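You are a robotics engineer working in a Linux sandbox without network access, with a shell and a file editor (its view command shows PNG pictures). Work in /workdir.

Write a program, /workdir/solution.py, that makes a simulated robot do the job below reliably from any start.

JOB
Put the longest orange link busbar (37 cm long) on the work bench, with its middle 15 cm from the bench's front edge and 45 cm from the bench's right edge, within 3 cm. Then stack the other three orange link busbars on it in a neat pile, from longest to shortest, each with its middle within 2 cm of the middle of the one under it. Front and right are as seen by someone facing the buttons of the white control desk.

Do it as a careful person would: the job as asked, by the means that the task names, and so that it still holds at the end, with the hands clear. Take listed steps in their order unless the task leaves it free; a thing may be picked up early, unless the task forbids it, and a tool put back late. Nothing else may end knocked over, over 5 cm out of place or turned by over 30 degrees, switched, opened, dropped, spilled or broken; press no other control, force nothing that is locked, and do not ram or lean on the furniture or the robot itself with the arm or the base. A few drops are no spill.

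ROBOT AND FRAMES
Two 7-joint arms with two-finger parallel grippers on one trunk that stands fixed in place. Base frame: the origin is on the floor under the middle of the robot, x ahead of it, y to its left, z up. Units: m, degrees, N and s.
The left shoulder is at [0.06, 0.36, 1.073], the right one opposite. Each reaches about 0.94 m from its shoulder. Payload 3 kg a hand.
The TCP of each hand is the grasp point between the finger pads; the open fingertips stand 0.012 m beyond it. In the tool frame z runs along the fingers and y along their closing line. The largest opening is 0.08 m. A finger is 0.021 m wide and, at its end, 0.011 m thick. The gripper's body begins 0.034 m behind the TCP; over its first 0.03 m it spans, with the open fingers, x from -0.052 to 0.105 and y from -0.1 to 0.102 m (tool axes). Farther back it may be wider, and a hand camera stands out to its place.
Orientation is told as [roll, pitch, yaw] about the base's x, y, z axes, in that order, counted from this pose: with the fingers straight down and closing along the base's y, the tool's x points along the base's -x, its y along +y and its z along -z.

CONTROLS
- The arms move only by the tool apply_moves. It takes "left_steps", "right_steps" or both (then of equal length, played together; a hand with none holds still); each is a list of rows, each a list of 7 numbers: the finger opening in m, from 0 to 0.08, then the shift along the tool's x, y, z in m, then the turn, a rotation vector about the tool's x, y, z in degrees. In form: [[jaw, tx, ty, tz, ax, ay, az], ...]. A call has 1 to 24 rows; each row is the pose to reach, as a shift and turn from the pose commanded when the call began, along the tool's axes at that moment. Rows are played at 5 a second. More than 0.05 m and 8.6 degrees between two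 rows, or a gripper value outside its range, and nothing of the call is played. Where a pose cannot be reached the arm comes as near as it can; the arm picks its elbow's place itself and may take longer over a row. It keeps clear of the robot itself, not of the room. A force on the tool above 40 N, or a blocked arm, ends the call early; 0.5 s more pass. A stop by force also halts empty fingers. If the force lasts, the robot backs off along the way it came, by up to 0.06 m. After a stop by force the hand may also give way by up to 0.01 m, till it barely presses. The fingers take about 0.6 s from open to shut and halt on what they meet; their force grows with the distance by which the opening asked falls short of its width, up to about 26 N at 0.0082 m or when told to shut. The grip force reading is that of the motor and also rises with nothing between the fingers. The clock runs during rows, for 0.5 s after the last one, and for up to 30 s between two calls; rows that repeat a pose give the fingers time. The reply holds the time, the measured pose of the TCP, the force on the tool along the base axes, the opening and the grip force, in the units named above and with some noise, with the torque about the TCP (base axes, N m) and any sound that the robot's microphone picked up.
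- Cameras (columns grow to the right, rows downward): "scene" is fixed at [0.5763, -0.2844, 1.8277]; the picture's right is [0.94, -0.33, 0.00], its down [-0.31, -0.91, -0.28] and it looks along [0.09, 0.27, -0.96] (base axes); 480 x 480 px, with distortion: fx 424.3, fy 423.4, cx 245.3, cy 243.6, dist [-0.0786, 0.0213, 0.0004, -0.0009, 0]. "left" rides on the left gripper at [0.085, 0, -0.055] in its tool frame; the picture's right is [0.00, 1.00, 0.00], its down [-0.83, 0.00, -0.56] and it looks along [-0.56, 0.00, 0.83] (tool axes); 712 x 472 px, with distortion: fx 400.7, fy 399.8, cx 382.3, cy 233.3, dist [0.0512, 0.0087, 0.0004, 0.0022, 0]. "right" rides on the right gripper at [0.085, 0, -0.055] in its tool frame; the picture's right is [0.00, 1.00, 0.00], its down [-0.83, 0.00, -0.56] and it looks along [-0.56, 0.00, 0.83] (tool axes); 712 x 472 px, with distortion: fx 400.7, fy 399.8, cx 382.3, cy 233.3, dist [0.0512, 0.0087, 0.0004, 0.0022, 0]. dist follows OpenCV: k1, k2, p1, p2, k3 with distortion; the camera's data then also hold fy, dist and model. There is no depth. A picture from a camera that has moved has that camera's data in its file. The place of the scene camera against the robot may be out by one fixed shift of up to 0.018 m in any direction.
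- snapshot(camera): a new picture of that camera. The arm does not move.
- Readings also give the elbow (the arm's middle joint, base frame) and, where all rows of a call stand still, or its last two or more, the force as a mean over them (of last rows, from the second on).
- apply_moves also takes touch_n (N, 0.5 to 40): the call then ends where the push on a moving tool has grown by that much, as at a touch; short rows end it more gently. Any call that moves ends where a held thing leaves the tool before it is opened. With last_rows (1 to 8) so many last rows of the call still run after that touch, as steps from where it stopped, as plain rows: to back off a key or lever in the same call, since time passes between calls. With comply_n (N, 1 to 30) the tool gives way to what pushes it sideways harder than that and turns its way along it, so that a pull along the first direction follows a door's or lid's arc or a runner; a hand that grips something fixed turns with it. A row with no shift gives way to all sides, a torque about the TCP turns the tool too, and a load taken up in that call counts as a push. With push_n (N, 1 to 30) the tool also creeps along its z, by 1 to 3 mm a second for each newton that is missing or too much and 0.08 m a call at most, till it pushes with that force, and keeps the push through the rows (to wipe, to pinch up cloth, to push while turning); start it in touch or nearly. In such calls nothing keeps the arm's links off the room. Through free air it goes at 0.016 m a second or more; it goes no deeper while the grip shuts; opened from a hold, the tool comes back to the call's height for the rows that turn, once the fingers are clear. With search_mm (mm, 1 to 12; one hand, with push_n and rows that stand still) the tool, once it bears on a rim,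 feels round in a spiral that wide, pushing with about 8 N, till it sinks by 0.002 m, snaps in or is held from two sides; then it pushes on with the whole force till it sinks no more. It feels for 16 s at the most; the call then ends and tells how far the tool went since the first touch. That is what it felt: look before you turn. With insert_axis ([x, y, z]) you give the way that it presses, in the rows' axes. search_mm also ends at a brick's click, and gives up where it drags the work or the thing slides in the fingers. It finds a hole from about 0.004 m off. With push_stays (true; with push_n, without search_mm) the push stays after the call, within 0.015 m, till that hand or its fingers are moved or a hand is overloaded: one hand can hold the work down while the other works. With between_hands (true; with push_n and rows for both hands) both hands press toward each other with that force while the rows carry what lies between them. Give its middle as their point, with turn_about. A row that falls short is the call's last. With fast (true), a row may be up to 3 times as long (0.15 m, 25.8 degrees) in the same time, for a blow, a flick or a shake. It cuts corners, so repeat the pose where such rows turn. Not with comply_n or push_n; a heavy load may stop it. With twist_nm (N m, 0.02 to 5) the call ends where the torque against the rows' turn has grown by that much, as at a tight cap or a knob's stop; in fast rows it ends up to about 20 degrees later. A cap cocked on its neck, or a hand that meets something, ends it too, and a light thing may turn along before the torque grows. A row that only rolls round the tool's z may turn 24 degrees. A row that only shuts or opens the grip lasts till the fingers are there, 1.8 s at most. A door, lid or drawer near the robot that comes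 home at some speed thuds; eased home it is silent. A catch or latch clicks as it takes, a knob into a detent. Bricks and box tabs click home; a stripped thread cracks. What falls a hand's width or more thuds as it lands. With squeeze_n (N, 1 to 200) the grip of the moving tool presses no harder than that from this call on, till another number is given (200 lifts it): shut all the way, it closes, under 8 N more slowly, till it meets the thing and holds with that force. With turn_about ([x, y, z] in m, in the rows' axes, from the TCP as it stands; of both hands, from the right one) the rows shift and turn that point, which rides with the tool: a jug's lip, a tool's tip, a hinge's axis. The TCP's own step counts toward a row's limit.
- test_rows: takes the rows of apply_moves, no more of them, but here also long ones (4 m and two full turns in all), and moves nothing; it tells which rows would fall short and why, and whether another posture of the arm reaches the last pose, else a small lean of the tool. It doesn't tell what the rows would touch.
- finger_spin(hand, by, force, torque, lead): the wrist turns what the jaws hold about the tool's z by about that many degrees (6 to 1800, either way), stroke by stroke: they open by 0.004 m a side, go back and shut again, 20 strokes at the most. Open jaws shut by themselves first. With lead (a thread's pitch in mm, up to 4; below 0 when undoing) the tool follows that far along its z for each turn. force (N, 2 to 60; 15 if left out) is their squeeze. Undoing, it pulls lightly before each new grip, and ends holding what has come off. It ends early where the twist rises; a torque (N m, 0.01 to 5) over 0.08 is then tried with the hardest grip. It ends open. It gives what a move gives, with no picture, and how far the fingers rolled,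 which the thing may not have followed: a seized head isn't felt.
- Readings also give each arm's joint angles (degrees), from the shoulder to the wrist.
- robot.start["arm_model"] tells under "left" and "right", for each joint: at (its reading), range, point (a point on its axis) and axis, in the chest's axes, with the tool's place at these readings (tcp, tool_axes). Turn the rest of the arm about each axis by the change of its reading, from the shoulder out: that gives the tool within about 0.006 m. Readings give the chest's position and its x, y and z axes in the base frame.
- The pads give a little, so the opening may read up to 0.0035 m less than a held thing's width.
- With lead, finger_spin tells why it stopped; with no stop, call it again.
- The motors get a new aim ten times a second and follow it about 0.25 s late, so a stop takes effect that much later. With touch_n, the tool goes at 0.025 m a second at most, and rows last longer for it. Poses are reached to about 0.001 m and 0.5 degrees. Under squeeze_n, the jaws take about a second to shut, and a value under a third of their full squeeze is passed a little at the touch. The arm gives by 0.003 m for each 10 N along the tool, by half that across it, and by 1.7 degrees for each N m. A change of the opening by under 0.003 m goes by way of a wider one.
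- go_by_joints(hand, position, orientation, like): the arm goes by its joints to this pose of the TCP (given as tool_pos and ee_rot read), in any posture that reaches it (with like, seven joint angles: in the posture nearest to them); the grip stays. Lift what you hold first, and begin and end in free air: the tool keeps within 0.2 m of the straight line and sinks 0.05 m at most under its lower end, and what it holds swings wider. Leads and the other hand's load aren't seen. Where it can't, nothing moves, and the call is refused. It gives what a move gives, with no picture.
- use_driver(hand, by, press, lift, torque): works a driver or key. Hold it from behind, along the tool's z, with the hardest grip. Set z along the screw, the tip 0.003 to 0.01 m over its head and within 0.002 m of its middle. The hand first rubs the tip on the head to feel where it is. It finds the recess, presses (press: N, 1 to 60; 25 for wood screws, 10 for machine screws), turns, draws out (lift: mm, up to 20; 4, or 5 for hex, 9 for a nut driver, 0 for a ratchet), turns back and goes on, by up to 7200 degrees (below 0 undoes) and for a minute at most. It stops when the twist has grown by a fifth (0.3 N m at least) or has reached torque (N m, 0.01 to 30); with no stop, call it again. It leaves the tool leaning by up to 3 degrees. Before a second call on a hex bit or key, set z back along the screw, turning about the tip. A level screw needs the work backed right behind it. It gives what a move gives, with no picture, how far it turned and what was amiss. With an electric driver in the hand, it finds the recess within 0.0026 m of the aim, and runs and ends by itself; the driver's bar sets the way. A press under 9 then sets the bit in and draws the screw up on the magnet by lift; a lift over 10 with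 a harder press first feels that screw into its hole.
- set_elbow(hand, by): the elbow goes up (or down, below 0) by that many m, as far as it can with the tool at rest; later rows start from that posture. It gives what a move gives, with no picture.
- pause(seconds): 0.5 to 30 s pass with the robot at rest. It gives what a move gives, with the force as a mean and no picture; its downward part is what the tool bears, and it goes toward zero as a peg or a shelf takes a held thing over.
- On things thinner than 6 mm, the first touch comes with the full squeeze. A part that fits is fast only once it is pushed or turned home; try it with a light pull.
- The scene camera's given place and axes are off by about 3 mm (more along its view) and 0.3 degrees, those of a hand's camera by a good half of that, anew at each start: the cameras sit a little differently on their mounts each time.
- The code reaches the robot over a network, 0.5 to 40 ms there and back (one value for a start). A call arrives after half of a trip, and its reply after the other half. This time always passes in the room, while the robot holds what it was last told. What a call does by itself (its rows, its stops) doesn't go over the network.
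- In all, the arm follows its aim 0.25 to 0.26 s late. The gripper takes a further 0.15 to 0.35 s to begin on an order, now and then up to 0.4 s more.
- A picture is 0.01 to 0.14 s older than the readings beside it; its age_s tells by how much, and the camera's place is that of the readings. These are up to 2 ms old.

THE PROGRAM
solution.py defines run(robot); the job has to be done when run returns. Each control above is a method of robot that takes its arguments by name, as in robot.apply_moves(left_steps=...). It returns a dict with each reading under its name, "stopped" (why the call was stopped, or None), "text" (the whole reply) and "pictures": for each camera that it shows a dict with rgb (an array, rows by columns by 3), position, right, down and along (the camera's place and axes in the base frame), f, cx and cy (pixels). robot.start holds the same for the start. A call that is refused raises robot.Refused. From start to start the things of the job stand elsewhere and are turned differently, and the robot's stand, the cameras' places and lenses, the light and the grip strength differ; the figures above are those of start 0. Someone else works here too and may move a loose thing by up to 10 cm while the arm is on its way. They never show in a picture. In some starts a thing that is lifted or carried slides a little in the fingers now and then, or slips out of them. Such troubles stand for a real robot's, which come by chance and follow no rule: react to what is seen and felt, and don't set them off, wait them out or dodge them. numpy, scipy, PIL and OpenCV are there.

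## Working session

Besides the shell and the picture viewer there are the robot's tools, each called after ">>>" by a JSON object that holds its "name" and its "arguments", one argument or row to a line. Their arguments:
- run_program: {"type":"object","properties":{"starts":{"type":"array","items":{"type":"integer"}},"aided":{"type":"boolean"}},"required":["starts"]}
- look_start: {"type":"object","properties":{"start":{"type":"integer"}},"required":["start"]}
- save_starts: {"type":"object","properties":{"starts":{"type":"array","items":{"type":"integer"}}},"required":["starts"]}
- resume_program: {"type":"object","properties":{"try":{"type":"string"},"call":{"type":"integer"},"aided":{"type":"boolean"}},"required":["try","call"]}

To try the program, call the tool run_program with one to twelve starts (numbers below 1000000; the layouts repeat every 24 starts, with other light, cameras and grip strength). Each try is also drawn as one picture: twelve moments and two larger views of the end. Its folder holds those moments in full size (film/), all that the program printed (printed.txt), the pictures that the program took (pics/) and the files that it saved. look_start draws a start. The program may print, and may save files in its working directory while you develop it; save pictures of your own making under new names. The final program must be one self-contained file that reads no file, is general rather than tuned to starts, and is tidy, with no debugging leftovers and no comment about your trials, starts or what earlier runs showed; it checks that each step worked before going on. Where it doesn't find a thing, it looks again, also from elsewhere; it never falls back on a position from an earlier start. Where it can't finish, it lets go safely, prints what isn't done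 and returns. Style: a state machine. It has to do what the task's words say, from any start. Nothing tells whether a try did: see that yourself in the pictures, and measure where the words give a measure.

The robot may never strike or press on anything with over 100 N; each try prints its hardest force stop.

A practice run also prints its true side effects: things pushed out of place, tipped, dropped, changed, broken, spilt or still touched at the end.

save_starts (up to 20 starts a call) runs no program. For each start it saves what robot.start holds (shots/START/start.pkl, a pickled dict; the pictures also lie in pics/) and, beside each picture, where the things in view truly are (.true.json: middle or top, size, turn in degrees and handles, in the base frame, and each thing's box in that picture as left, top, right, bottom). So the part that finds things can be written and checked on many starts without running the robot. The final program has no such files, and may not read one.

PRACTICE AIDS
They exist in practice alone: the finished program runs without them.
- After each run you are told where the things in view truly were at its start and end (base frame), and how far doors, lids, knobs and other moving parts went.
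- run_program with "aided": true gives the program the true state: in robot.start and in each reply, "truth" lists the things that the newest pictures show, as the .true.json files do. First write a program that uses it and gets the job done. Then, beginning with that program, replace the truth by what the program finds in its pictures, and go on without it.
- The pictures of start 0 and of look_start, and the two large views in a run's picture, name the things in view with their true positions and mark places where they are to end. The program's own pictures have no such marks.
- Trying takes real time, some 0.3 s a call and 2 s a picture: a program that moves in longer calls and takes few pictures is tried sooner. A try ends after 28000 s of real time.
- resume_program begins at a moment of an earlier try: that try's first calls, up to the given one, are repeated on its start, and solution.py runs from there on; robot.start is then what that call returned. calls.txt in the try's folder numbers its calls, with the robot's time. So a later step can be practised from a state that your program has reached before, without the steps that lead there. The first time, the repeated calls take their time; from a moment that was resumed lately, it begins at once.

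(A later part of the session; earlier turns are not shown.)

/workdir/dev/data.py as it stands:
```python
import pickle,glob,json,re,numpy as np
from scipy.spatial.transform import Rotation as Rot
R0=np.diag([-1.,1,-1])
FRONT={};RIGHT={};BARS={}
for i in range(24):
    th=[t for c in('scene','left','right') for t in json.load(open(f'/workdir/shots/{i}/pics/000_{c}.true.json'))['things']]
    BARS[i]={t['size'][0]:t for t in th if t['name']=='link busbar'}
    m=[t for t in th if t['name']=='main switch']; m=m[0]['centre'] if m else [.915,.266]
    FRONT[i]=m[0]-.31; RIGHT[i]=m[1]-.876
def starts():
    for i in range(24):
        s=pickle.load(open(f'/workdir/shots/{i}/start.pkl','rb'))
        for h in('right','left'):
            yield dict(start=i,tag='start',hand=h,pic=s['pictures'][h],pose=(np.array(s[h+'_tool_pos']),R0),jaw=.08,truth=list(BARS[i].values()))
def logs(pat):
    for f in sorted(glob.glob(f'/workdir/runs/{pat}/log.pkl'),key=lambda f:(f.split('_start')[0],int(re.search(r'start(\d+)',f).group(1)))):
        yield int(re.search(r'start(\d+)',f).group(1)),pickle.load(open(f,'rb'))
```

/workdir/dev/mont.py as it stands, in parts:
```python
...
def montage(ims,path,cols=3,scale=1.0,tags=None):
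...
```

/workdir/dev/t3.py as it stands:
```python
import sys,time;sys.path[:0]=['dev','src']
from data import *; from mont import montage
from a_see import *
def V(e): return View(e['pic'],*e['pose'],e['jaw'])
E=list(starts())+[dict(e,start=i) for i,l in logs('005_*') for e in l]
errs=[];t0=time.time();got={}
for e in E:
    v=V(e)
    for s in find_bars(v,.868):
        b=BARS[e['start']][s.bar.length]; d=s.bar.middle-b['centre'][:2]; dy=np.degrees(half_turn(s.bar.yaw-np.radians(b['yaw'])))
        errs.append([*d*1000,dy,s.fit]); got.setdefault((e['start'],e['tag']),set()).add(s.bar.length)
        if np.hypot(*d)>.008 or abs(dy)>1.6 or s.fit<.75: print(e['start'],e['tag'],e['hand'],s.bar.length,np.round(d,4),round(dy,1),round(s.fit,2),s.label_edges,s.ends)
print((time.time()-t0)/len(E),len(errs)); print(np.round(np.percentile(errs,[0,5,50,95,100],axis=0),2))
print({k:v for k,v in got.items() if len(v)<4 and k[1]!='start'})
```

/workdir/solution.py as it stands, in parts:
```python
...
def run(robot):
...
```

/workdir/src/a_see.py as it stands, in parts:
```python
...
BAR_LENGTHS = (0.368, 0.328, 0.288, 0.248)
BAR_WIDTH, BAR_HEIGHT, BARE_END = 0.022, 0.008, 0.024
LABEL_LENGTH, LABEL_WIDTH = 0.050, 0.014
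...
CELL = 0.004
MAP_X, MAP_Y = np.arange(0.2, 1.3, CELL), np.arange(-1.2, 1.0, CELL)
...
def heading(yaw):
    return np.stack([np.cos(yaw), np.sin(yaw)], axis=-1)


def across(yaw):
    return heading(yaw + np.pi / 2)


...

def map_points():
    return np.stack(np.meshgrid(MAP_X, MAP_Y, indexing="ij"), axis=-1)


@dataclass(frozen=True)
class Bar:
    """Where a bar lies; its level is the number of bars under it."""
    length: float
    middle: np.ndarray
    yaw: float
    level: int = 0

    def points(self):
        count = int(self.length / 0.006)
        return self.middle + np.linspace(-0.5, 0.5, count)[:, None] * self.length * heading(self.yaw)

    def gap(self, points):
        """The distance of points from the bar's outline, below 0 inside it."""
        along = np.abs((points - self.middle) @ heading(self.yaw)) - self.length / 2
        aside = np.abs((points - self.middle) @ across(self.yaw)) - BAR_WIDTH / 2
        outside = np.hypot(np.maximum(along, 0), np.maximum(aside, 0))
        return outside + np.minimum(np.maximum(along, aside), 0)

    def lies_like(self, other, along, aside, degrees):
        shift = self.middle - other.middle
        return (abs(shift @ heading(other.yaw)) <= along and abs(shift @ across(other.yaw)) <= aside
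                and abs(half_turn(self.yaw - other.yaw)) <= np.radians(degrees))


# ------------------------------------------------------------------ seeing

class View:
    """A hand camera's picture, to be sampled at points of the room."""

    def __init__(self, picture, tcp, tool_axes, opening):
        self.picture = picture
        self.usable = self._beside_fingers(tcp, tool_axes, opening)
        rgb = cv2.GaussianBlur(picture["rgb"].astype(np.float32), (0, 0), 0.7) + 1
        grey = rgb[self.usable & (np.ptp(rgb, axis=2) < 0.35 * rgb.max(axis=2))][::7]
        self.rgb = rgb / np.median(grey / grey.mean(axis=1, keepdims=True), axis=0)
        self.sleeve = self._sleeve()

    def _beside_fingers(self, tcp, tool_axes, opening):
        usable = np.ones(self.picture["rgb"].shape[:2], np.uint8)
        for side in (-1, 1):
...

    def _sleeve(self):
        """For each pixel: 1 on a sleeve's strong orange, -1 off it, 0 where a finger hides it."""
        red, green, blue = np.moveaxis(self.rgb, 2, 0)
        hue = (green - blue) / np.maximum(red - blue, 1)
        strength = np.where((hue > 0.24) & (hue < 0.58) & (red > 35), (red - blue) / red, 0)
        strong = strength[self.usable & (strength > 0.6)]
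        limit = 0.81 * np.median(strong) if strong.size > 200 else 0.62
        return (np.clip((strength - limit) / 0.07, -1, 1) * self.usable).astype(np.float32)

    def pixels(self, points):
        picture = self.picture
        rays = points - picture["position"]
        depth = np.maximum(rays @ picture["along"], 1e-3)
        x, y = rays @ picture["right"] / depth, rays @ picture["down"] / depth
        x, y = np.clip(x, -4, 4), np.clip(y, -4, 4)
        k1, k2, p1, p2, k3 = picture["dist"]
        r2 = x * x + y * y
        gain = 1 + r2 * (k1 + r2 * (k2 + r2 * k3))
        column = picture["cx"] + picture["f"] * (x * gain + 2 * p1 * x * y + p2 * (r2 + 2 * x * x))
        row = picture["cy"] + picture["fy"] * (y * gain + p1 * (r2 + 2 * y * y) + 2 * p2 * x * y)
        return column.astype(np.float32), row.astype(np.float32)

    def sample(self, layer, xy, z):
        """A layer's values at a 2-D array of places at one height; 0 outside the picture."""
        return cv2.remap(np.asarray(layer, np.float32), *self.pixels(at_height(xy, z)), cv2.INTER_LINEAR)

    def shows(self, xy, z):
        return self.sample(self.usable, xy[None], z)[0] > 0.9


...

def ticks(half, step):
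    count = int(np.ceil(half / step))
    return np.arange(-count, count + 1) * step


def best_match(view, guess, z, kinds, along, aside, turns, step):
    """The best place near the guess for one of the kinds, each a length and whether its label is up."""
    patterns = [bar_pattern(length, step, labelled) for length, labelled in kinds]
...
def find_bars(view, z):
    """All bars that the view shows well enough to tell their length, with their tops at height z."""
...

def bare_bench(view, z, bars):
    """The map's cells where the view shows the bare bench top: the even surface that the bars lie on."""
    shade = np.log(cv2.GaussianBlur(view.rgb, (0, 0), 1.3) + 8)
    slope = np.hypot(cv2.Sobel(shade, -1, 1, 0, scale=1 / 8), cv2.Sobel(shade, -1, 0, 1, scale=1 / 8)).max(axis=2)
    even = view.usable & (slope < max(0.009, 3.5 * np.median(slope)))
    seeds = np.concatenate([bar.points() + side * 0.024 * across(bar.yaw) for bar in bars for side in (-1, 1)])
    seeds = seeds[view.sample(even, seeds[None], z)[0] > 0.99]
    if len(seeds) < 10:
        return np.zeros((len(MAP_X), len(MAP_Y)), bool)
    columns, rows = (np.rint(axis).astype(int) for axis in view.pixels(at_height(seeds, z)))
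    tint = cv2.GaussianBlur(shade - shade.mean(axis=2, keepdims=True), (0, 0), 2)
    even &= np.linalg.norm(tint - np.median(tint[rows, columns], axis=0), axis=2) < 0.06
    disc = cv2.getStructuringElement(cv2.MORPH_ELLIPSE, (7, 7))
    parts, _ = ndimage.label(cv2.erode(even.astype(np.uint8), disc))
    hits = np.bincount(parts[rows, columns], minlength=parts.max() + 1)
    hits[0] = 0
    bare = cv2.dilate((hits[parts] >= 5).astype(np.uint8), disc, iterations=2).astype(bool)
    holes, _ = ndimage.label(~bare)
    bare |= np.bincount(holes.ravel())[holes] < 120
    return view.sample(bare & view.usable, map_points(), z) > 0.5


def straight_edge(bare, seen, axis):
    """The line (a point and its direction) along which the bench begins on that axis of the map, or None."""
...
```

```bash
cd /workdir; cat > dev/show.py <<'E'
import numpy as np,cv2
def draw(v,bars,z,im=None,col=(0,255,0)):
    im=v.picture['rgb'].copy() if im is None else im
    for b in bars:
        u=np.array([np.cos(b.yaw),np.sin(b.yaw)]);n=np.array([-u[1],u[0]])
        for hl,hw in((b.length/2,.011),(b.length/2-.024,.011),(.025,.007)):
            P=[b.middle+a*hl*u+c*hw*n for a,c in[(k,-1) for k in np.linspace(-1,1,20)]+[(k,1) for k in np.linspace(1,-1,20)]]
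            px=np.stack(v.pixels(np.c_[np.array(P),np.full(len(P),z)]),-1).clip(-5000,5000)
            cv2.polylines(im,[(px*16).astype('i4')],True,col,1,cv2.LINE_AA,4)
    return im
def sleeve(v):
    im=v.picture['rgb'].copy(); im[v.sleeve>0]=(255,255,0); im[~v.usable]=im[~v.usable]//2+np.array([0,0,100],'u1'); return im
E
cat > dev/t4.py <<'E'
import sys,time;sys.path[:0]=['dev','src']
from data import *; from mont import montage; from show import *
from a_see import *
def V(e): return View(e['pic'],*e['pose'],e['jaw'])
E=list(starts())+[dict(e,start=i) for i,l in logs('005_*') for e in l]
ims=[]
for k in [(16,'start','right'),(21,'start','left'),(12,'a','right')]:
    e=[e for e in E if (e['start'],e['tag'],e['hand'])==k][0]; v=V(e)
    ims+=[draw(v,[s.bar for s in find_bars(v,.868)],.868),sleeve(v)]
montage(ims,'dev/m.png',2,1)
E
python3 dev/t4.py
```

```text
(no output)
```

View /workdir/dev/m.png

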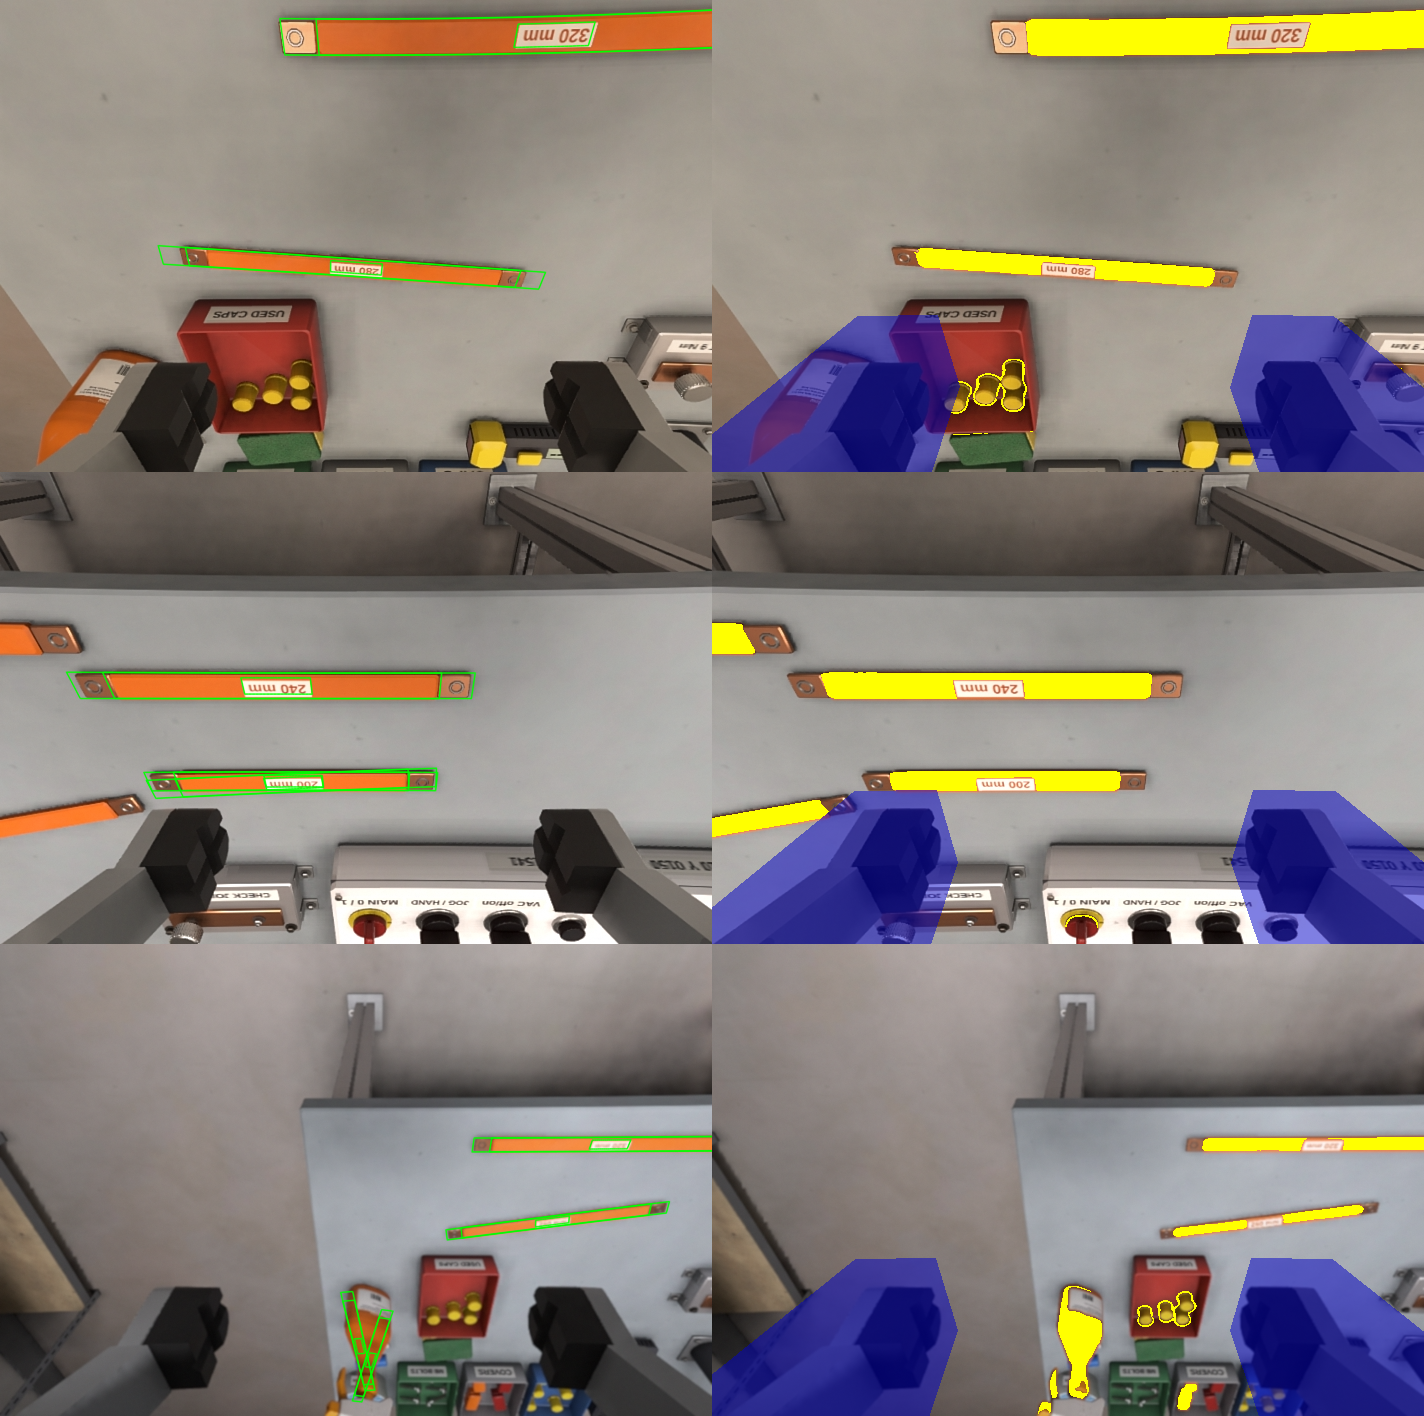

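```bash
cd /workdir; python3 - <<'E'
import re
s=open('src/a_see.py').read()
a=s.index('    def _sleeve(self):'); b=s.index('    def pixels(self')
s=s[:a]+'''    def _orange(self):
        """For each pixel, from 0 to 1: how surely it has a sleeve's strong orange and not that of copper."""
        red, green, blue = np.moveaxis(self.rgb, 2, 0)
        hue = (green - blue) / np.maximum(red - blue, 1)
        strength = np.where((hue > 0.24) & (hue < 0.58) & (red > 35), (red - blue) / red, 0)
        strong = strength[self.usable & (strength > 0.6)]
        limit = 0.81 * np.median(strong) if strong.size > 200 else 0.62
        return np.clip(0.5 + (strength - limit) / 0.14, 0, 1) * self.usable

'''+s[b:]
s=s.replace("        self.sleeve = self._sleeve()\n","        self.layers = np.dstack([self._orange(), self.usable]).astype(np.float32)\n")
a=s.index('@dataclass\nclass Sighting'); b=s.index('def bare_bench')
s=s[:a]+'''@dataclass
class Sighting:
    """A bar as one view shows it, and how many of its label's edges and of its ends were in view."""
    bar: Bar
    score: float
    label_edges: int
    ends: int

    @property
    def centred(self):
        """Whether enough was seen to tell where the bar's middle is."""
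        return self.label_edges + self.ends > 0

    @property
    def measured(self):
        """Whether enough was seen to tell the bar's length."""
        return self.ends == 2 or (self.ends == 1 and self.label_edges == 2)


def bar_zones(length, labelled, step):
    """A bar from above: its orange sleeve, its label, its bare ends and the strips beside it."""
    along = np.abs(ticks(length / 2, step))[None, :]
    aside = np.abs(ticks(BAR_WIDTH / 2 + 0.005, step))[:, None]

    def box(half_length, half_width):
        return (np.clip((half_length - along) / step + 0.5, 0, 1)
                * np.clip((half_width - aside) / step + 0.5, 0, 1))

    sleeve = box(length / 2 - BARE_END, BAR_WIDTH / 2)
    label = box(LABEL_LENGTH / 2, LABEL_WIDTH / 2) * labelled
    bare = box(length / 2, BAR_WIDTH / 2) - sleeve
    beside = box(length / 2 - BARE_END, 1.0) - sleeve
    return sleeve - label, label, bare, beside


def bar_pattern(length, labelled, step):
    """Weights for a view's layers that reward orange on the sleeve and punish it elsewhere."""
    sleeve, label, bare, beside = bar_zones(length, labelled, step)
    return np.dstack([2 * sleeve - 3 * label - 0.3 * bare - beside, label - sleeve]).astype(np.float32)


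def best_match(view, guess, z, kinds, along, aside, turns, step):
    """The best place near the guess for one of the kinds, each a length and whether its label is up."""
    patterns = [bar_pattern(length, labelled, step) for length, labelled in kinds]
    s = ticks(max(length for length, _ in kinds) / 2 + along, step)
    t = ticks(BAR_WIDTH / 2 + 0.005 + aside, step)
    matches = []
    for yaw in guess.yaw + turns:
        places = guess.middle + s[None, :, None] * heading(yaw) + t[:, None, None] * across(yaw)
        strip = view.sample(view.layers, places, z)
        for (length, labelled), pattern in zip(kinds, patterns):
            _, score, _, (column, row) = cv2.minMaxLoc(cv2.matchTemplate(strip, pattern, cv2.TM_CCORR))
            rows, columns = pattern.shape[:2]
            bar = replace(guess, length=length, middle=places[row + rows // 2, column + columns // 2].copy(), yaw=yaw)
            matches.append((score * step ** 2, bar, labelled, strip[row:row + rows, column:column + columns]))
    return max(matches, key=lambda match: match[0])


def locate(view, guess, z, along=0.03, aside=0.02, degrees=9, lengths=None):
    """Looks near the guess for a bar whose top is at height z."""
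    kinds = [(length, labelled) for length in lengths or [guess.length] for labelled in (True, False)]
    _, bar, labelled, _ = best_match(view, guess, z, kinds, along, aside, np.radians(ticks(degrees, 1.5)), 0.002)
    step = 0.0007
    score, bar, labelled, patch = best_match(view, bar, z, [(bar.length, labelled)], 0.005, 0.003,
                                             np.radians(ticks(1.5, 0.3)), step)
    sleeve, label, bare, beside = ((zone * patch[..., 0]).sum() / ((zone * patch[..., 1]).sum() + 20)
                                   for zone in bar_zones(bar.length, labelled, step))
    if score < 0.025 * BAR_WIDTH or sleeve < 0.6 or label > 0.5 or beside > (0.6 if labelled else 0.3):
        return None

    def edges_in_view(distance):
        probes = (distance + np.array([[-0.006], [0.006]])) * heading(bar.yaw)
        return sum(bool(view.shows(bar.middle + side * probes, z).all()) for side in (-1, 1))

    return Sighting(bar, score, edges_in_view(LABEL_LENGTH / 2) * labelled, edges_in_view(bar.length / 2 - BARE_END))


def find_bars(view, z):
    """All bars that the view shows well enough to tell their length, with their tops at height z."""
    places = map_points()
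    orange, in_view = np.moveaxis(view.sample(view.layers, places, z), 2, 0)
    offsets = np.stack(np.meshgrid(ticks(0.04, CELL), ticks(0.04, CELL), indexing="ij"), axis=-1)
    yaws = np.radians(np.arange(0, 180, 7.5))
    answers = []
    for yaw in yaws:
        gap = Bar(0.06, np.zeros(2), yaw).gap(offsets)
        core = gap < -0.003
        flanks = (gap > 0.003) & (gap < 0.011) & (np.abs(offsets @ heading(yaw)) < 0.03)
        answers.append(cv2.filter2D(2 * orange - in_view, -1, 0.6 * core / core.sum() - 0.4 * flanks / flanks.sum()))
    strength, direction = np.max(answers, axis=0), np.argmax(answers, axis=0)
    found = []
    for _ in range(12):
        peak = np.unravel_index(strength.argmax(), strength.shape)
        if strength[peak] < 0.55:
            break
        piece = Bar(0.08, places[peak], yaws[direction[peak]])
        strength[piece.gap(places) < 0.006] = 0
        seen = locate(view, piece, z, along=0.16, aside=0.02, lengths=BAR_LENGTHS)
        if seen:
            strength[seen.bar.gap(places) < 0.004] = 0
            if seen.measured:
                found.append(seen)
    return found


def height_of_bars(pairs, heights):
    """Of these heights, the one at which the orange in both views of each pair coincides, or None."""
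    places = map_points()
    shares = []
    for z in heights:
        both = either = 0.0
        for pair in pairs:
            a, b = (view.sample(view.layers, places, z) for view in pair)
            both += np.minimum(a[..., 0], b[..., 0]).sum()
            either += (np.maximum(a[..., 0], b[..., 0]) * a[..., 1] * b[..., 1]).sum()
        shares.append(both / (either + 100))
    shares = ndimage.gaussian_filter1d(shares, 1.0)
    return float(heights[shares.argmax()]) if shares.max() > 0.3 else None


'''+s[b:]
s=s.replace('''def ticks(half, step):''','XX') 
s=s.replace('''def map_points():''','''def ticks(half, step):
    """Evenly spaced values round 0 that reach at least to +-half."""
    count = int(np.ceil(half / step - 1e-9))
    return np.arange(-count, count + 1) * step


def map_points():''')
open('src/a_see.py','w').write(s)
E
sed -i 's/v.sleeve>0/v.layers[...,0]>.5/' dev/show.py
sed -i 's/s\.fit<\.75/0/; s/s\.fit/s.score*1e3/g; s/>\.008/>.011/' dev/t3.py; python3 dev/t3.py
cat > dev/t5.py <<'E'
import sys,time;sys.path[:0]=['dev','src']
from data import *; from mont import montage; from show import *
from a_see import *
def V(e): return View(e['pic'],*e['pose'],e['jaw'])
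ims=[];tags=[]
for i,l in logs('005_*'):
    vs=[V(e) for e in l]; t0=time.time()
    h=height_of_bars([(vs[0],vs[2]),(vs[1],vs[3])],np.arange(.7,1.0,.004)); t1=time.time()-t0
    bars=[Bar(L,np.array(b['centre'][:2]),np.radians(b['yaw'])) for L,b in BARS[i].items()]
    bs=[bare_bench(v,.86,bars) for v in vs]
    seen=vs[0].sample(vs[0].usable,map_points(),.86)>.9
    f=straight_edge(bs[0],seen,0); r=straight_edge(bs[0],seen,1)
    print(i,round(h,3),round(t1,1),f and (round(f[0][0]-FRONT[i],4),f[1].round(3)),r and (round(r[0][1]-RIGHT[i],4),r[1].round(3)))
    for v,b in ((vs[0],bs[0]),(vs[2],bs[2]),(vs[3],bs[3])):
        im=v.sample(v.picture['rgb'],map_points(),.86).astype('u1'); im[b,1]=np.minimum(255,im[b,1].astype(int)+60)
        y0=int(np.searchsorted(MAP_Y,v.picture['position'][1]-.5))
        ims.append(im[55:215,y0:y0+250][::-1,::-1]); tags.append(i)
montage(ims,'dev/m.png',6,1.25,tags)
E
python3 dev/t5.py
```

```text
Still running in the background as job /tmp/bash_jobs.1000/3093821aa7e4 (pid 1569).
```

View /workdir/dev/m.png

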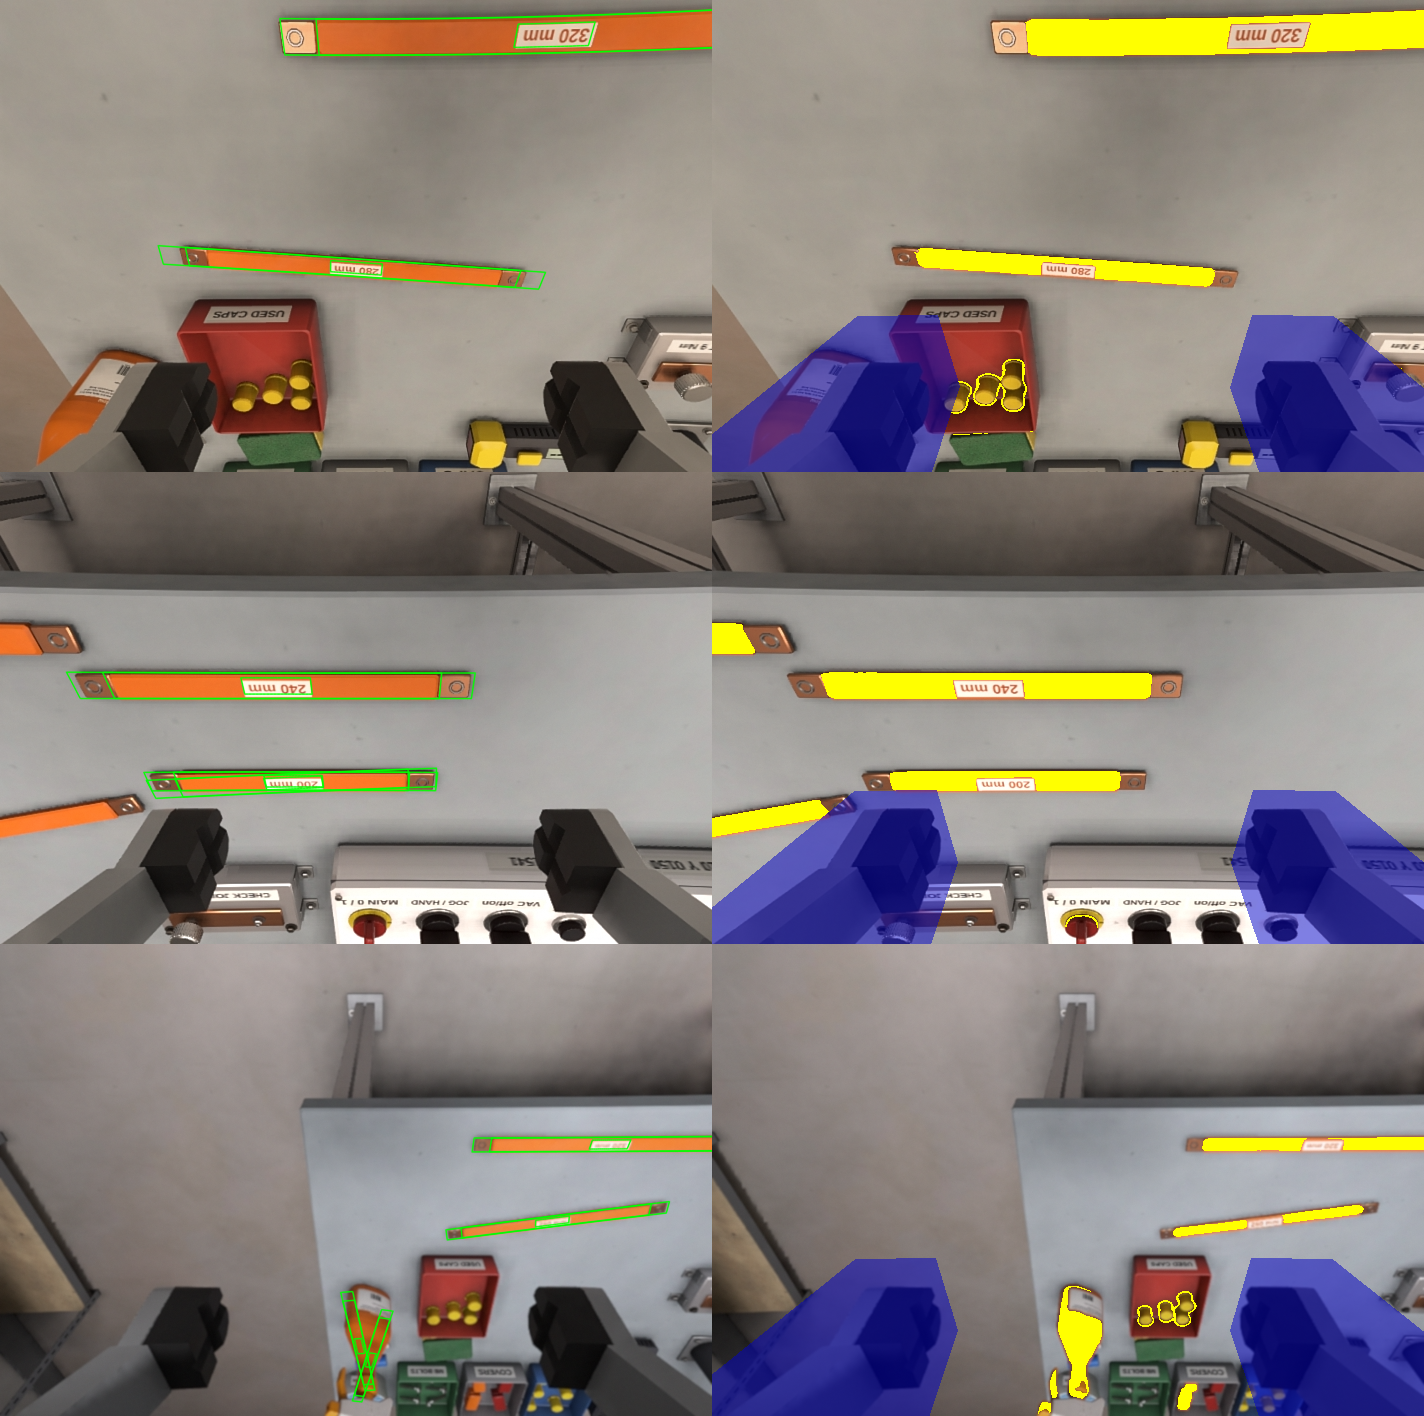

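```bash
cd /workdir; kill -- -$(cat /tmp/bash_jobs.1000/3093821aa7e4/pid); cat /tmp/bash_jobs.1000/3093821aa7e4/stdout | head -30; cat > dev/p.py <<'E'
import sys,time,cProfile,pstats;sys.path[:0]=['dev','src']
from data import *
from a_see import *
def V(e): return View(e['pic'],*e['pose'],e['jaw'])
i,l=next(logs('005_start0'))
cProfile.run('v=V(l[2]); find_bars(v,.868)','/tmp/p'); pstats.Stats('/tmp/p').sort_stats('tottime').print_stats(7)
E
python3 dev/p.py | tail -16
```

```text
         19154 function calls in 8.804 seconds

   Ordered by: internal time
   List reduced from 141 to 7 due to restriction <7>

   ncalls  tottime  percall  cumtime  percall filename:lineno(function)
      575    7.419    0.013    7.419    0.013 {matchTemplate}
       24    0.919    0.038    0.919    0.038 {filter2D}
      139    0.108    0.001    0.120    0.001 /workdir/src/a_see.py:117(pixels)
      113    0.059    0.001    0.059    0.001 {method 'reduce' of 'numpy.ufunc' objects}
       10    0.053    0.005    7.691    0.769 /workdir/src/a_see.py:179(best_match)
       33    0.049    0.001    0.051    0.002 /workdir/src/a_see.py:73(gap)
      137    0.040    0.000    0.040    0.000 {remap}
```

```bash
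cd /workdir; python3 - <<'E'
s=open('src/a_see.py').read()
a=s.index('def bar_zones'); b=s.index('def height_of_bars')
s=s[:a]+'''def best_match(view, guess, z, kinds, along, aside, turns, step):
    """The best place near the guess for one of the kinds of bar, each a length and whether its label is up.

    Orange counts for a place where the sleeve would be, and against it on the label, on the bare
    ends and beside the bar. Gives the score, the bar, its kind and the share of orange in these zones.
    """
    s, t = ticks(along, step), ticks(aside, step)
    rim_s, rim_t = int(max(BAR_LENGTHS) / 2 / step) + 1, int(BAR_WIDTH / step)
    strip_s, strip_t = ticks(s[-1] + rim_s * step, step), ticks(t[-1] + rim_t * step, step)

    def box(sums, length, width):
        rows, columns = int(width / 2 / step), int(length / 2 / step)
        band = sums[rim_t + rows + 1:][:len(t)] - sums[rim_t - rows:][:len(t)]
        return band[:, rim_s + columns + 1:][:, :len(s)] - band[:, rim_s - columns:][:, :len(s)]

    matches = []
    for yaw in guess.yaw + turns:
        places = guess.middle + strip_s[None, :, None] * heading(yaw) + strip_t[:, None, None] * across(yaw)
        sums = cv2.integral(view.sample(view.layers, places, z))
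        for length, labelled in kinds:
            whole = box(sums, length - 2 * BARE_END, BAR_WIDTH)
            label = box(sums, LABEL_LENGTH, LABEL_WIDTH) * labelled
            bare = box(sums, length, BAR_WIDTH) - whole
            beside = box(sums, length - 2 * BARE_END, BAR_WIDTH + 0.01) - whole
            sleeve = whole - label
            scores = sleeve @ [2, -1] + label @ [-3, 1] - 0.3 * bare[..., 0] - beside[..., 0]
            row, column = np.unravel_index(scores.argmax(), scores.shape)
            middle = guess.middle + s[column] * heading(yaw) + t[row] * across(yaw)
            shares = [zone[row, column, 0] / (zone[row, column, 1] + 5) for zone in (sleeve, label, beside)]
            matches.append((scores[row, column] * step ** 2, replace(guess, length=length, middle=middle, yaw=yaw),
                            (length, labelled), shares))
    return max(matches, key=lambda match: match[0])


def locate(view, guess, z, along=0.03, aside=0.02, degrees=9, lengths=None):
    """Looks near the guess for a bar whose top is at height z."""
    kinds = [(length, labelled) for length in lengths or [guess.length] for labelled in (True, False)]
    _, bar, kind, _ = best_match(view, guess, z, kinds, along, aside, np.radians(ticks(degrees, 1.5)), 0.002)
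    score, bar, (_, labelled), (sleeve, label, beside) = best_match(
        view, bar, z, [kind], 0.005, 0.003, np.radians(ticks(1.5, 0.3)), 0.002 / 3)
    if score < 0.025 * BAR_WIDTH or sleeve < 0.6 or label > 0.5 or beside > (0.6 if labelled else 0.3):
        return None

    def edges_in_view(distance):
        probes = (distance + np.array([[-0.006], [0.006]])) * heading(bar.yaw)
        return sum(bool(view.shows(bar.middle + side * probes, z).all()) for side in (-1, 1))

    return Sighting(bar, score, edges_in_view(LABEL_LENGTH / 2) * labelled, edges_in_view(bar.length / 2 - BARE_END))


def find_bars(view, z):
    """All bars that the view shows well enough to tell their length, with their tops at height z."""
    places = map_points()
    orange = view.sample(view.layers[..., 0], places, z)
    dx, dy = np.gradient(cv2.GaussianBlur(orange, (0, 0), 1))
    xx, yy, xy = (cv2.GaussianBlur(product, (0, 0), 4) for product in (dx * dx, dy * dy, dx * dy))
    stripe = np.hypot(xx - yy, 2 * xy) * (orange > 0.5)
    found = []
    for _ in range(14):
        peak = np.unravel_index(stripe.argmax(), stripe.shape)
        if stripe[peak] < 0.012:
            break
        piece = Bar(0.08, places[peak], np.arctan2(2 * xy[peak], xx[peak] - yy[peak]) / 2 + np.pi / 2)
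        stripe[piece.gap(places) < 0.006] = 0
        seen = locate(view, piece, z, along=0.16, lengths=BAR_LENGTHS)
        if seen:
            stripe[seen.bar.gap(places) < 0.004] = 0
            if seen.measured:
                found.append(seen)
    return found


'''+s[b:]
open('src/a_see.py','w').write(s)
E
cat > dev/t5.py <<'E'
import sys,time;sys.path[:0]=['dev','src']
from data import *; from mont import montage; from show import *
from a_see import *
def V(e): return View(e['pic'],*e['pose'],e['jaw'])
ims=[];tags=[]
for i,l in logs('005_*'):
    vs=[V(e) for e in l]; t0=time.time()
    h=height_of_bars([(vs[0],vs[2]),(vs[1],vs[3])],np.arange(.7,1.0,.004)); t1=time.time()-t0
    bars=[Bar(L,np.array(b['centre'][:2]),np.radians(b['yaw'])) for L,b in BARS[i].items()]
    bs=[bare_bench(v,.86,bars) for v in vs]
    seen=vs[0].sample(vs[0].usable,map_points(),.86)>.9
    f=straight_edge(bs[0],seen,0); r=straight_edge(bs[0],seen,1)
    print(i,round(h,3),round(t1,1),f and (float(round(f[0][0]-FRONT[i],4)),f[1].round(3)),r and (float(round(r[0][1]-RIGHT[i],4)),r[1].round(3)))
    for v,b in ((vs[0],bs[0]),(vs[2],bs[2]),(vs[3],bs[3])):
        im=v.sample(v.picture['rgb'],map_points(),.86).astype('u1'); im[b,1]=np.minimum(255,im[b,1].astype(int)+60)
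        y0=int(np.searchsorted(MAP_Y,v.picture['position'][1]-.5))
        ims.append(im[55:215,y0:y0+250][::-1,::-1]); tags.append(i)
montage(ims,'dev/m.png',6,1.25,tags)
E
python3 dev/p.py | tail -16|head -10; timeout 250 python3 dev/t3.py; timeout 250 python3 dev/t5.py
```

```text
         59418 function calls in 0.749 seconds

   Ordered by: internal time
   List reduced from 129 to 7 due to restriction <7>

   ncalls  tottime  percall  cumtime  percall filename:lineno(function)
      211    0.194    0.001    0.215    0.001 /workdir/src/a_see.py:117(pixels)
       16    0.130    0.008    0.580    0.036 /workdir/src/a_see.py:157(best_match)
     3680    0.074    0.000    0.076    0.000 /workdir/src/a_see.py:167(box)
21 start right 0.328 [-0.1795  0.1596] -24.9 1.42 2 1
0 a right 0.368 [ 0.5237 -0.3181] 78.5 1.32 2 2
3 a right 0.328 [ 0.3521 -0.4633] 83.5 0.95 2 2
3 a right 0.368 [ 0.7797 -0.1135] 89.0 1.29 2 1
3 a right 0.368 [ 0.7797 -0.1143] 88.5 1.29 2 1
5 a right 0.368 [ 0.5085 -0.4187] 81.5 1.19 2 2
5 a right 0.368 [ 0.5563 -0.4155] 71.8 1.28 2 2
6 b right 0.248 [ 0.5709 -0.5576] -81.0 0.57 0 2
6 b right 0.248 [ 0.5048 -0.553 ] -81.3 0.58 0 2
10 a right 0.328 [ 0.5637 -0.0568] 88.9 1.71 2 1
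10 a right 0.368 [ 0.5532 -0.4049] 66.2 1.33 2 2
10 a right 0.328 [ 0.5632 -0.057 ] 88.8 1.71 2 1
10 a left 0.328 [-0.0091  0.0077] 0.4 3.15 2 1
10 b right 0.368 [0.0105 0.1838] -4.8 2.07 2 1
16 a right 0.368 [ 0.5211 -0.4503] 81.7 1.1 2 2
16 a right 0.328 [ 0.5821 -0.023 ] -85.8 1.72 2 1
17 a right 0.368 [ 0.7739 -0.004 ] 87.0 1.3 2 1
17 a right 0.368 [ 0.5462 -0.2996] 68.0 0.9 2 2
17 b right 0.248 [ 0.4276 -0.9919] 40.4 1.15 2 2
21 a right 0.368 [ 0.5619 -0.4724] 65.9 0.72 2 2
22 a right 0.328 [ 0.3168 -0.4551] 72.0 1.19 2 2
22 a right 0.368 [ 0.553  -0.4545] 71.7 1.39 2 2
22 a right 0.368 [ 0.7875 -0.1803] 87.5 1.43 2 1
0.49908938507239026 227
[[-1.7955e+02 -9.9192e+02 -8.5760e+01  5.7000e-01]
 [-7.8200e+00 -3.1253e+02 -6.4000e-01  1.2900e+00]
 [-2.5400e+00 -6.6000e-01  0.0000e+00  4.1600e+00]
 [ 5.5100e+02  2.9900e+00  7.1770e+01  6.0300e+00]
 [ 7.8746e+02  1.8376e+02  8.8950e+01  6.3500e+00]]
{(6, 'b'): {0.328, 0.248, 0.288}, (18, 'b'): {0.328, 0.248, 0.288}}
0 0.868 4.4 (0.0104, array([-0.002,  1.   ])) (0.0056, array([ 1.   , -0.005]))
3 0.864 3.1 None (0.003, array([1.   , 0.006]))
5 0.864 3.3 None None
6 0.864 3.4 (0.0551, array([-0.019,  1.   ])) (0.0052, array([1.   , 0.005]))
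9 0.864 3.6 (0.009, array([-0.,  1.])) (0.0019, array([ 1.   , -0.003]))
10 0.864 3.8 (0.0114, array([-0.011,  1.   ])) (0.002, array([ 1.   , -0.001]))
12 0.864 3.6 None None
16 0.864 3.7 (0.0093, array([0.001, 1.   ])) (0.0011, array([ 1.   , -0.005]))
17 0.864 3.6 (0.0091, array([-0.001,  1.   ])) (0.0042, array([1., 0.]))
18 0.864 3.6 (0.0494, array([-0.01,  1.  ])) (0.0033, array([1., 0.]))
21 0.864 3.5 (0.0092, array([0.001, 1.   ])) (0.006, array([1.   , 0.001]))
22 0.868 3.5 None None
```

View /workdir/dev/m.png

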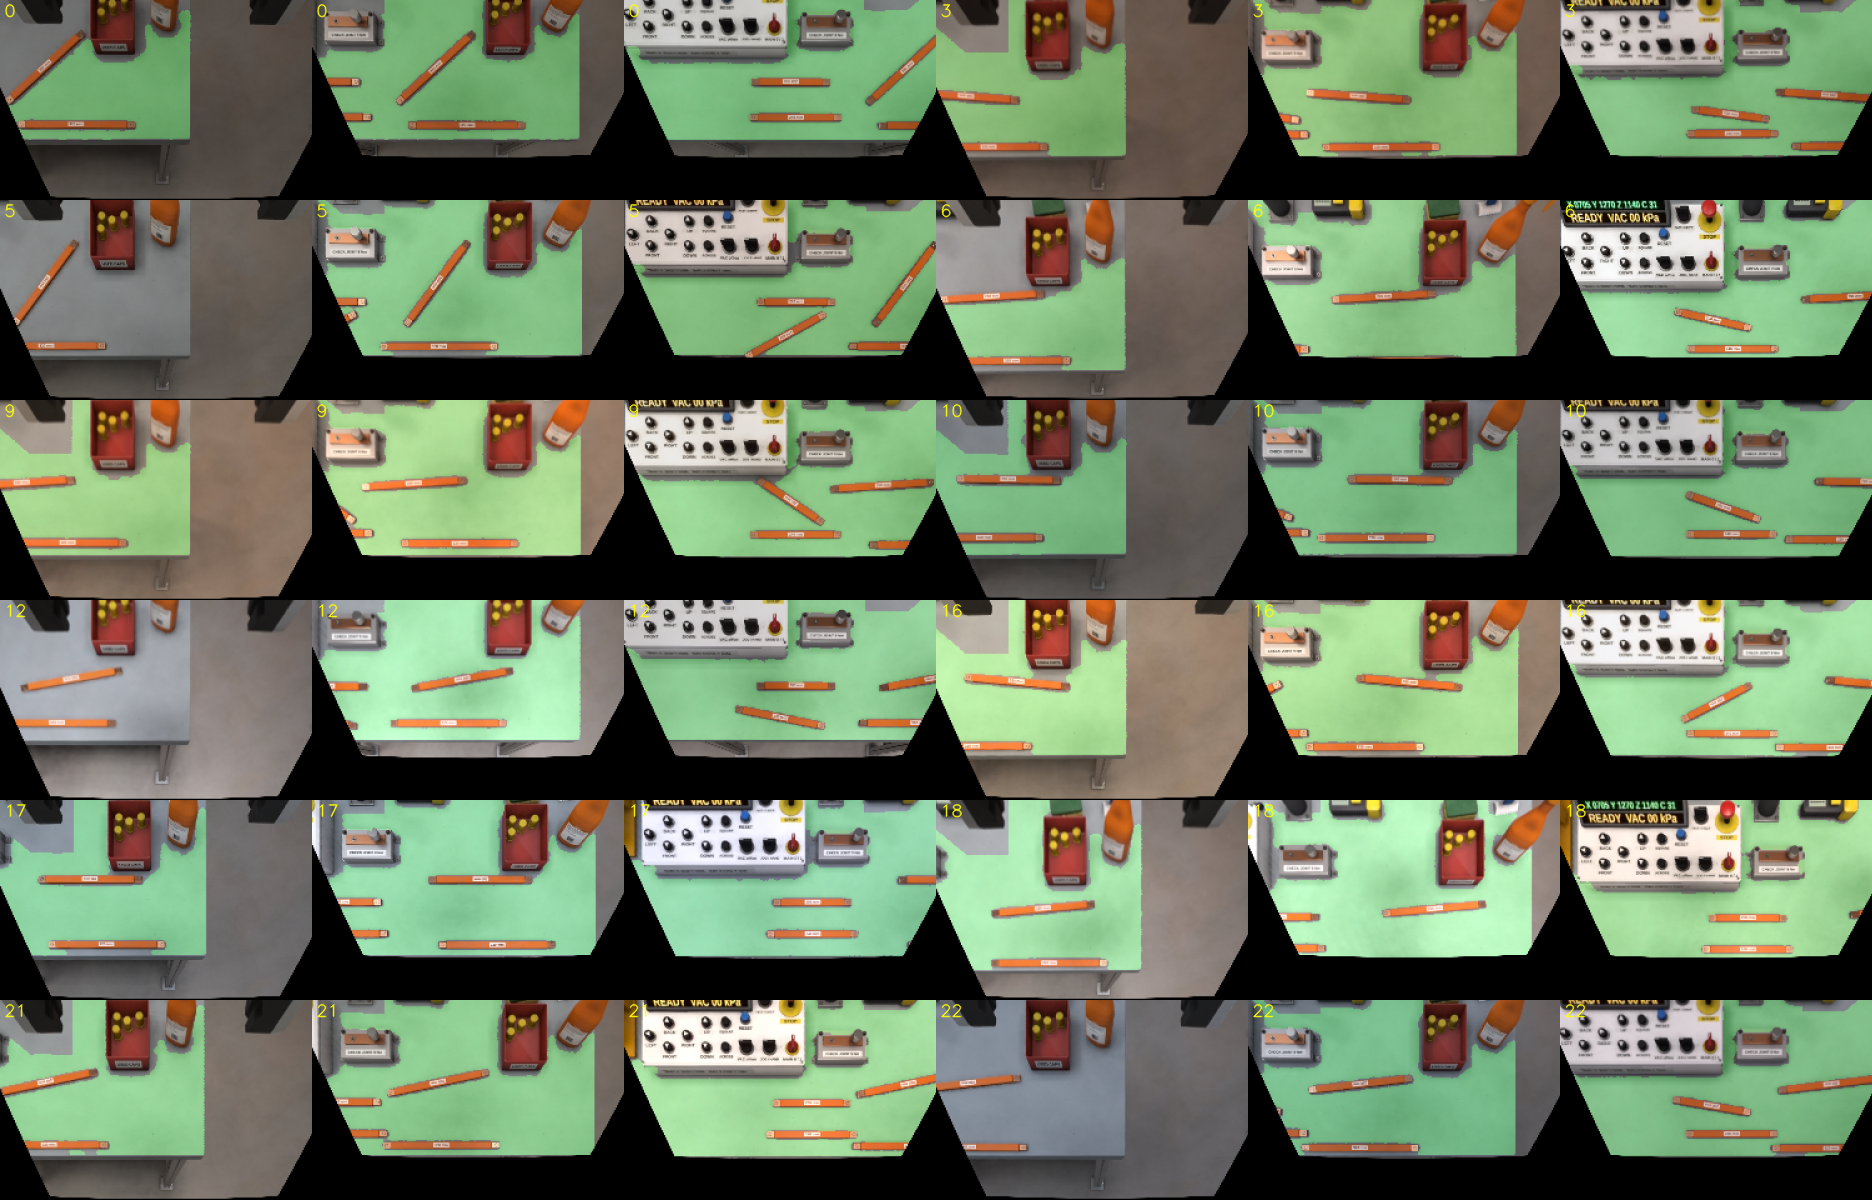

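```bash
cd /workdir; python3 - <<'E'
s=open('src/a_see.py').read()
s=s.replace("bar.points() + side * 0.024 * across(bar.yaw) for bar in bars for side in (-1, 1)","bar.points() + aside * across(bar.yaw) for bar in bars for aside in (-0.05, -0.035, 0.035, 0.05)")
s=s.replace("""    hits[0] = 0
    bare = cv2.dilate((hits[parts] >= 5).astype(np.uint8), disc, iterations=2).astype(bool)""","""    hits[0] = 0
    bare = cv2.dilate(((parts == hits.argmax()) & (parts > 0)).astype(np.uint8), disc, iterations=2).astype(bool)""")
s=s.replace("    return Sighting(bar, score,","    global DBG; DBG[score]=(sleeve,label,beside)\n    return Sighting(bar, score,")+"\nDBG={}\n"
open('src/a_see.py','w').write(s)
E
cat > dev/t3.py <<'E'
import sys,time;sys.path[:0]=['dev','src']
from data import *; from mont import montage
from a_see import *
def V(e): return View(e['pic'],*e['pose'],e['jaw'])
E=list(starts())+[dict(e,start=i) for i,l in logs('005_*') for e in l]
good=[];bad=[]
for e in E:
    v=V(e)
    for s in find_bars(v,.868):
        b=BARS[e['start']][s.bar.length]; d=s.bar.middle-b['centre'][:2]
        (good if np.hypot(*d)<.015 else bad).append([s.score*1e3,*DBG[s.score],s.label_edges,s.bar.middle[0]])
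print(np.round(np.percentile(good,[0,1,5,50,95,99,100],axis=0),2)); print(np.round(bad,2))
E
timeout 250 python3 dev/t3.py
cat > dev/t6.py <<'E'
import sys;sys.path[:0]=['dev','src']
from data import *; from mont import montage
from a_see import *
def V(e): return View(e['pic'],*e['pose'],e['jaw'])
log=pickle.load(open('runs/004_start23/log.pkl','rb'))
xs=np.arange(-.02,.0301,.002)
print(' '.join(f'{x*1000:3.0f}' for x in xs))
for e,i,y in [(log[3],23,-.25),(log[4],23,-.3),(log[0],23,-.57)]+[(l[1],i,.4) for i,l in logs('005_*')][:6]:
    v=V(e); P=np.stack(np.meshgrid(FRONT[i]+xs,y+np.arange(-.02,.02,.002),indexing='ij'),-1)
    print(' '.join(f'{x:3.0f}' for x in v.sample(e['pic']['rgb'][...,1],P,.86).mean(1)),i)
E
python3 dev/t6.py
```

```text
[[2.14 0.75 0.   0.   2.   0.53]
 [2.6  0.8  0.   0.   2.   0.54]
 [3.09 0.84 0.   0.   2.   0.58]
 [4.25 0.91 0.04 0.03 2.   0.68]
 [6.04 0.95 0.17 0.2  2.   0.8 ]
 [6.27 0.96 0.22 0.3  2.   0.84]
 [6.35 0.96 0.24 0.38 2.   0.86]]
[[1.42 0.68 0.01 0.32 2.   0.61]
 [1.32 0.67 0.01 0.43 2.   1.18]
 [0.95 0.63 0.01 0.38 2.   1.1 ]
 [1.29 0.68 0.   0.33 2.   1.37]
 [1.29 0.68 0.   0.33 2.   1.37]
 [1.19 0.61 0.   0.25 2.   1.1 ]
 [1.28 0.7  0.01 0.51 2.   1.15]
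 [0.57 0.62 0.   0.24 0.   1.24]
 [0.58 0.62 0.   0.24 0.   1.18]
 [1.71 0.77 0.   0.35 2.   1.36]
 [1.33 0.72 0.01 0.57 2.   1.17]
 [1.71 0.77 0.01 0.35 2.   1.36]
 [2.07 0.69 0.   0.15 2.   0.62]
 [1.1  0.61 0.   0.25 2.   1.11]
 [1.72 0.79 0.01 0.4  2.   1.37]
 [1.3  0.67 0.   0.3  2.   1.37]
 [0.9  0.65 0.04 0.43 2.   1.14]
 [1.15 0.61 0.04 0.15 2.   1.16]
 [0.72 0.64 0.   0.47 2.   1.15]
 [1.19 0.66 0.02 0.41 2.   1.1 ]
 [1.39 0.7  0.01 0.5  2.   1.14]
 [1.43 0.7  0.   0.32 2.   1.37]]
-20 -18 -16 -14 -12 -10  -8  -6  -4  -2  -0   2   4   6   8  10  12  14  16  18  20  22  24  26  28  30
110 111 112 113 114 115 116 117 118 119 119 120 119 120 111 120 125 125 125 125 125 125 125 125 125 125 23
125 124 123 121 120 120 122 122 122 122 121 120 118 115 101 107 104  94  90  89  89  90  90  89  92 103 23
 61  60  60  60  60  59  59  61  66  66  65  65  77 102 106 118 117 117 117 117 117 117 117 118 118 119 23
 38  38  38  38  39  54  67  67  67  67  66  66  85 112 114 123 125 125 125 126 126 126 126 126 127 127 0
 58  57  56  55  55  58  68  71  71  70  73  97 113 120 126 128 128 129 128 128 128 128 127 127 127 128 3
 50  49  48  47  46  45  54  69  69  69  68  67 113 113 125 128 128 128 128 128 128 128 128 129 129 130 5
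 74  74  74  75  75  74  74  75  78  86  86  85  92 135 132 147 147 148 148 148 148 147 147 147 148 148 6
 66  65  64  63  66  77  79  80  80  79 104 124 128 135 135 136 136 136 136 136 135 135 136 136 136 136 9
 49  48  48  47  47  62  69  69  69  68  79 106 113 123 125 125 125 125 125 126 126 126 127 127 127 128 10
```

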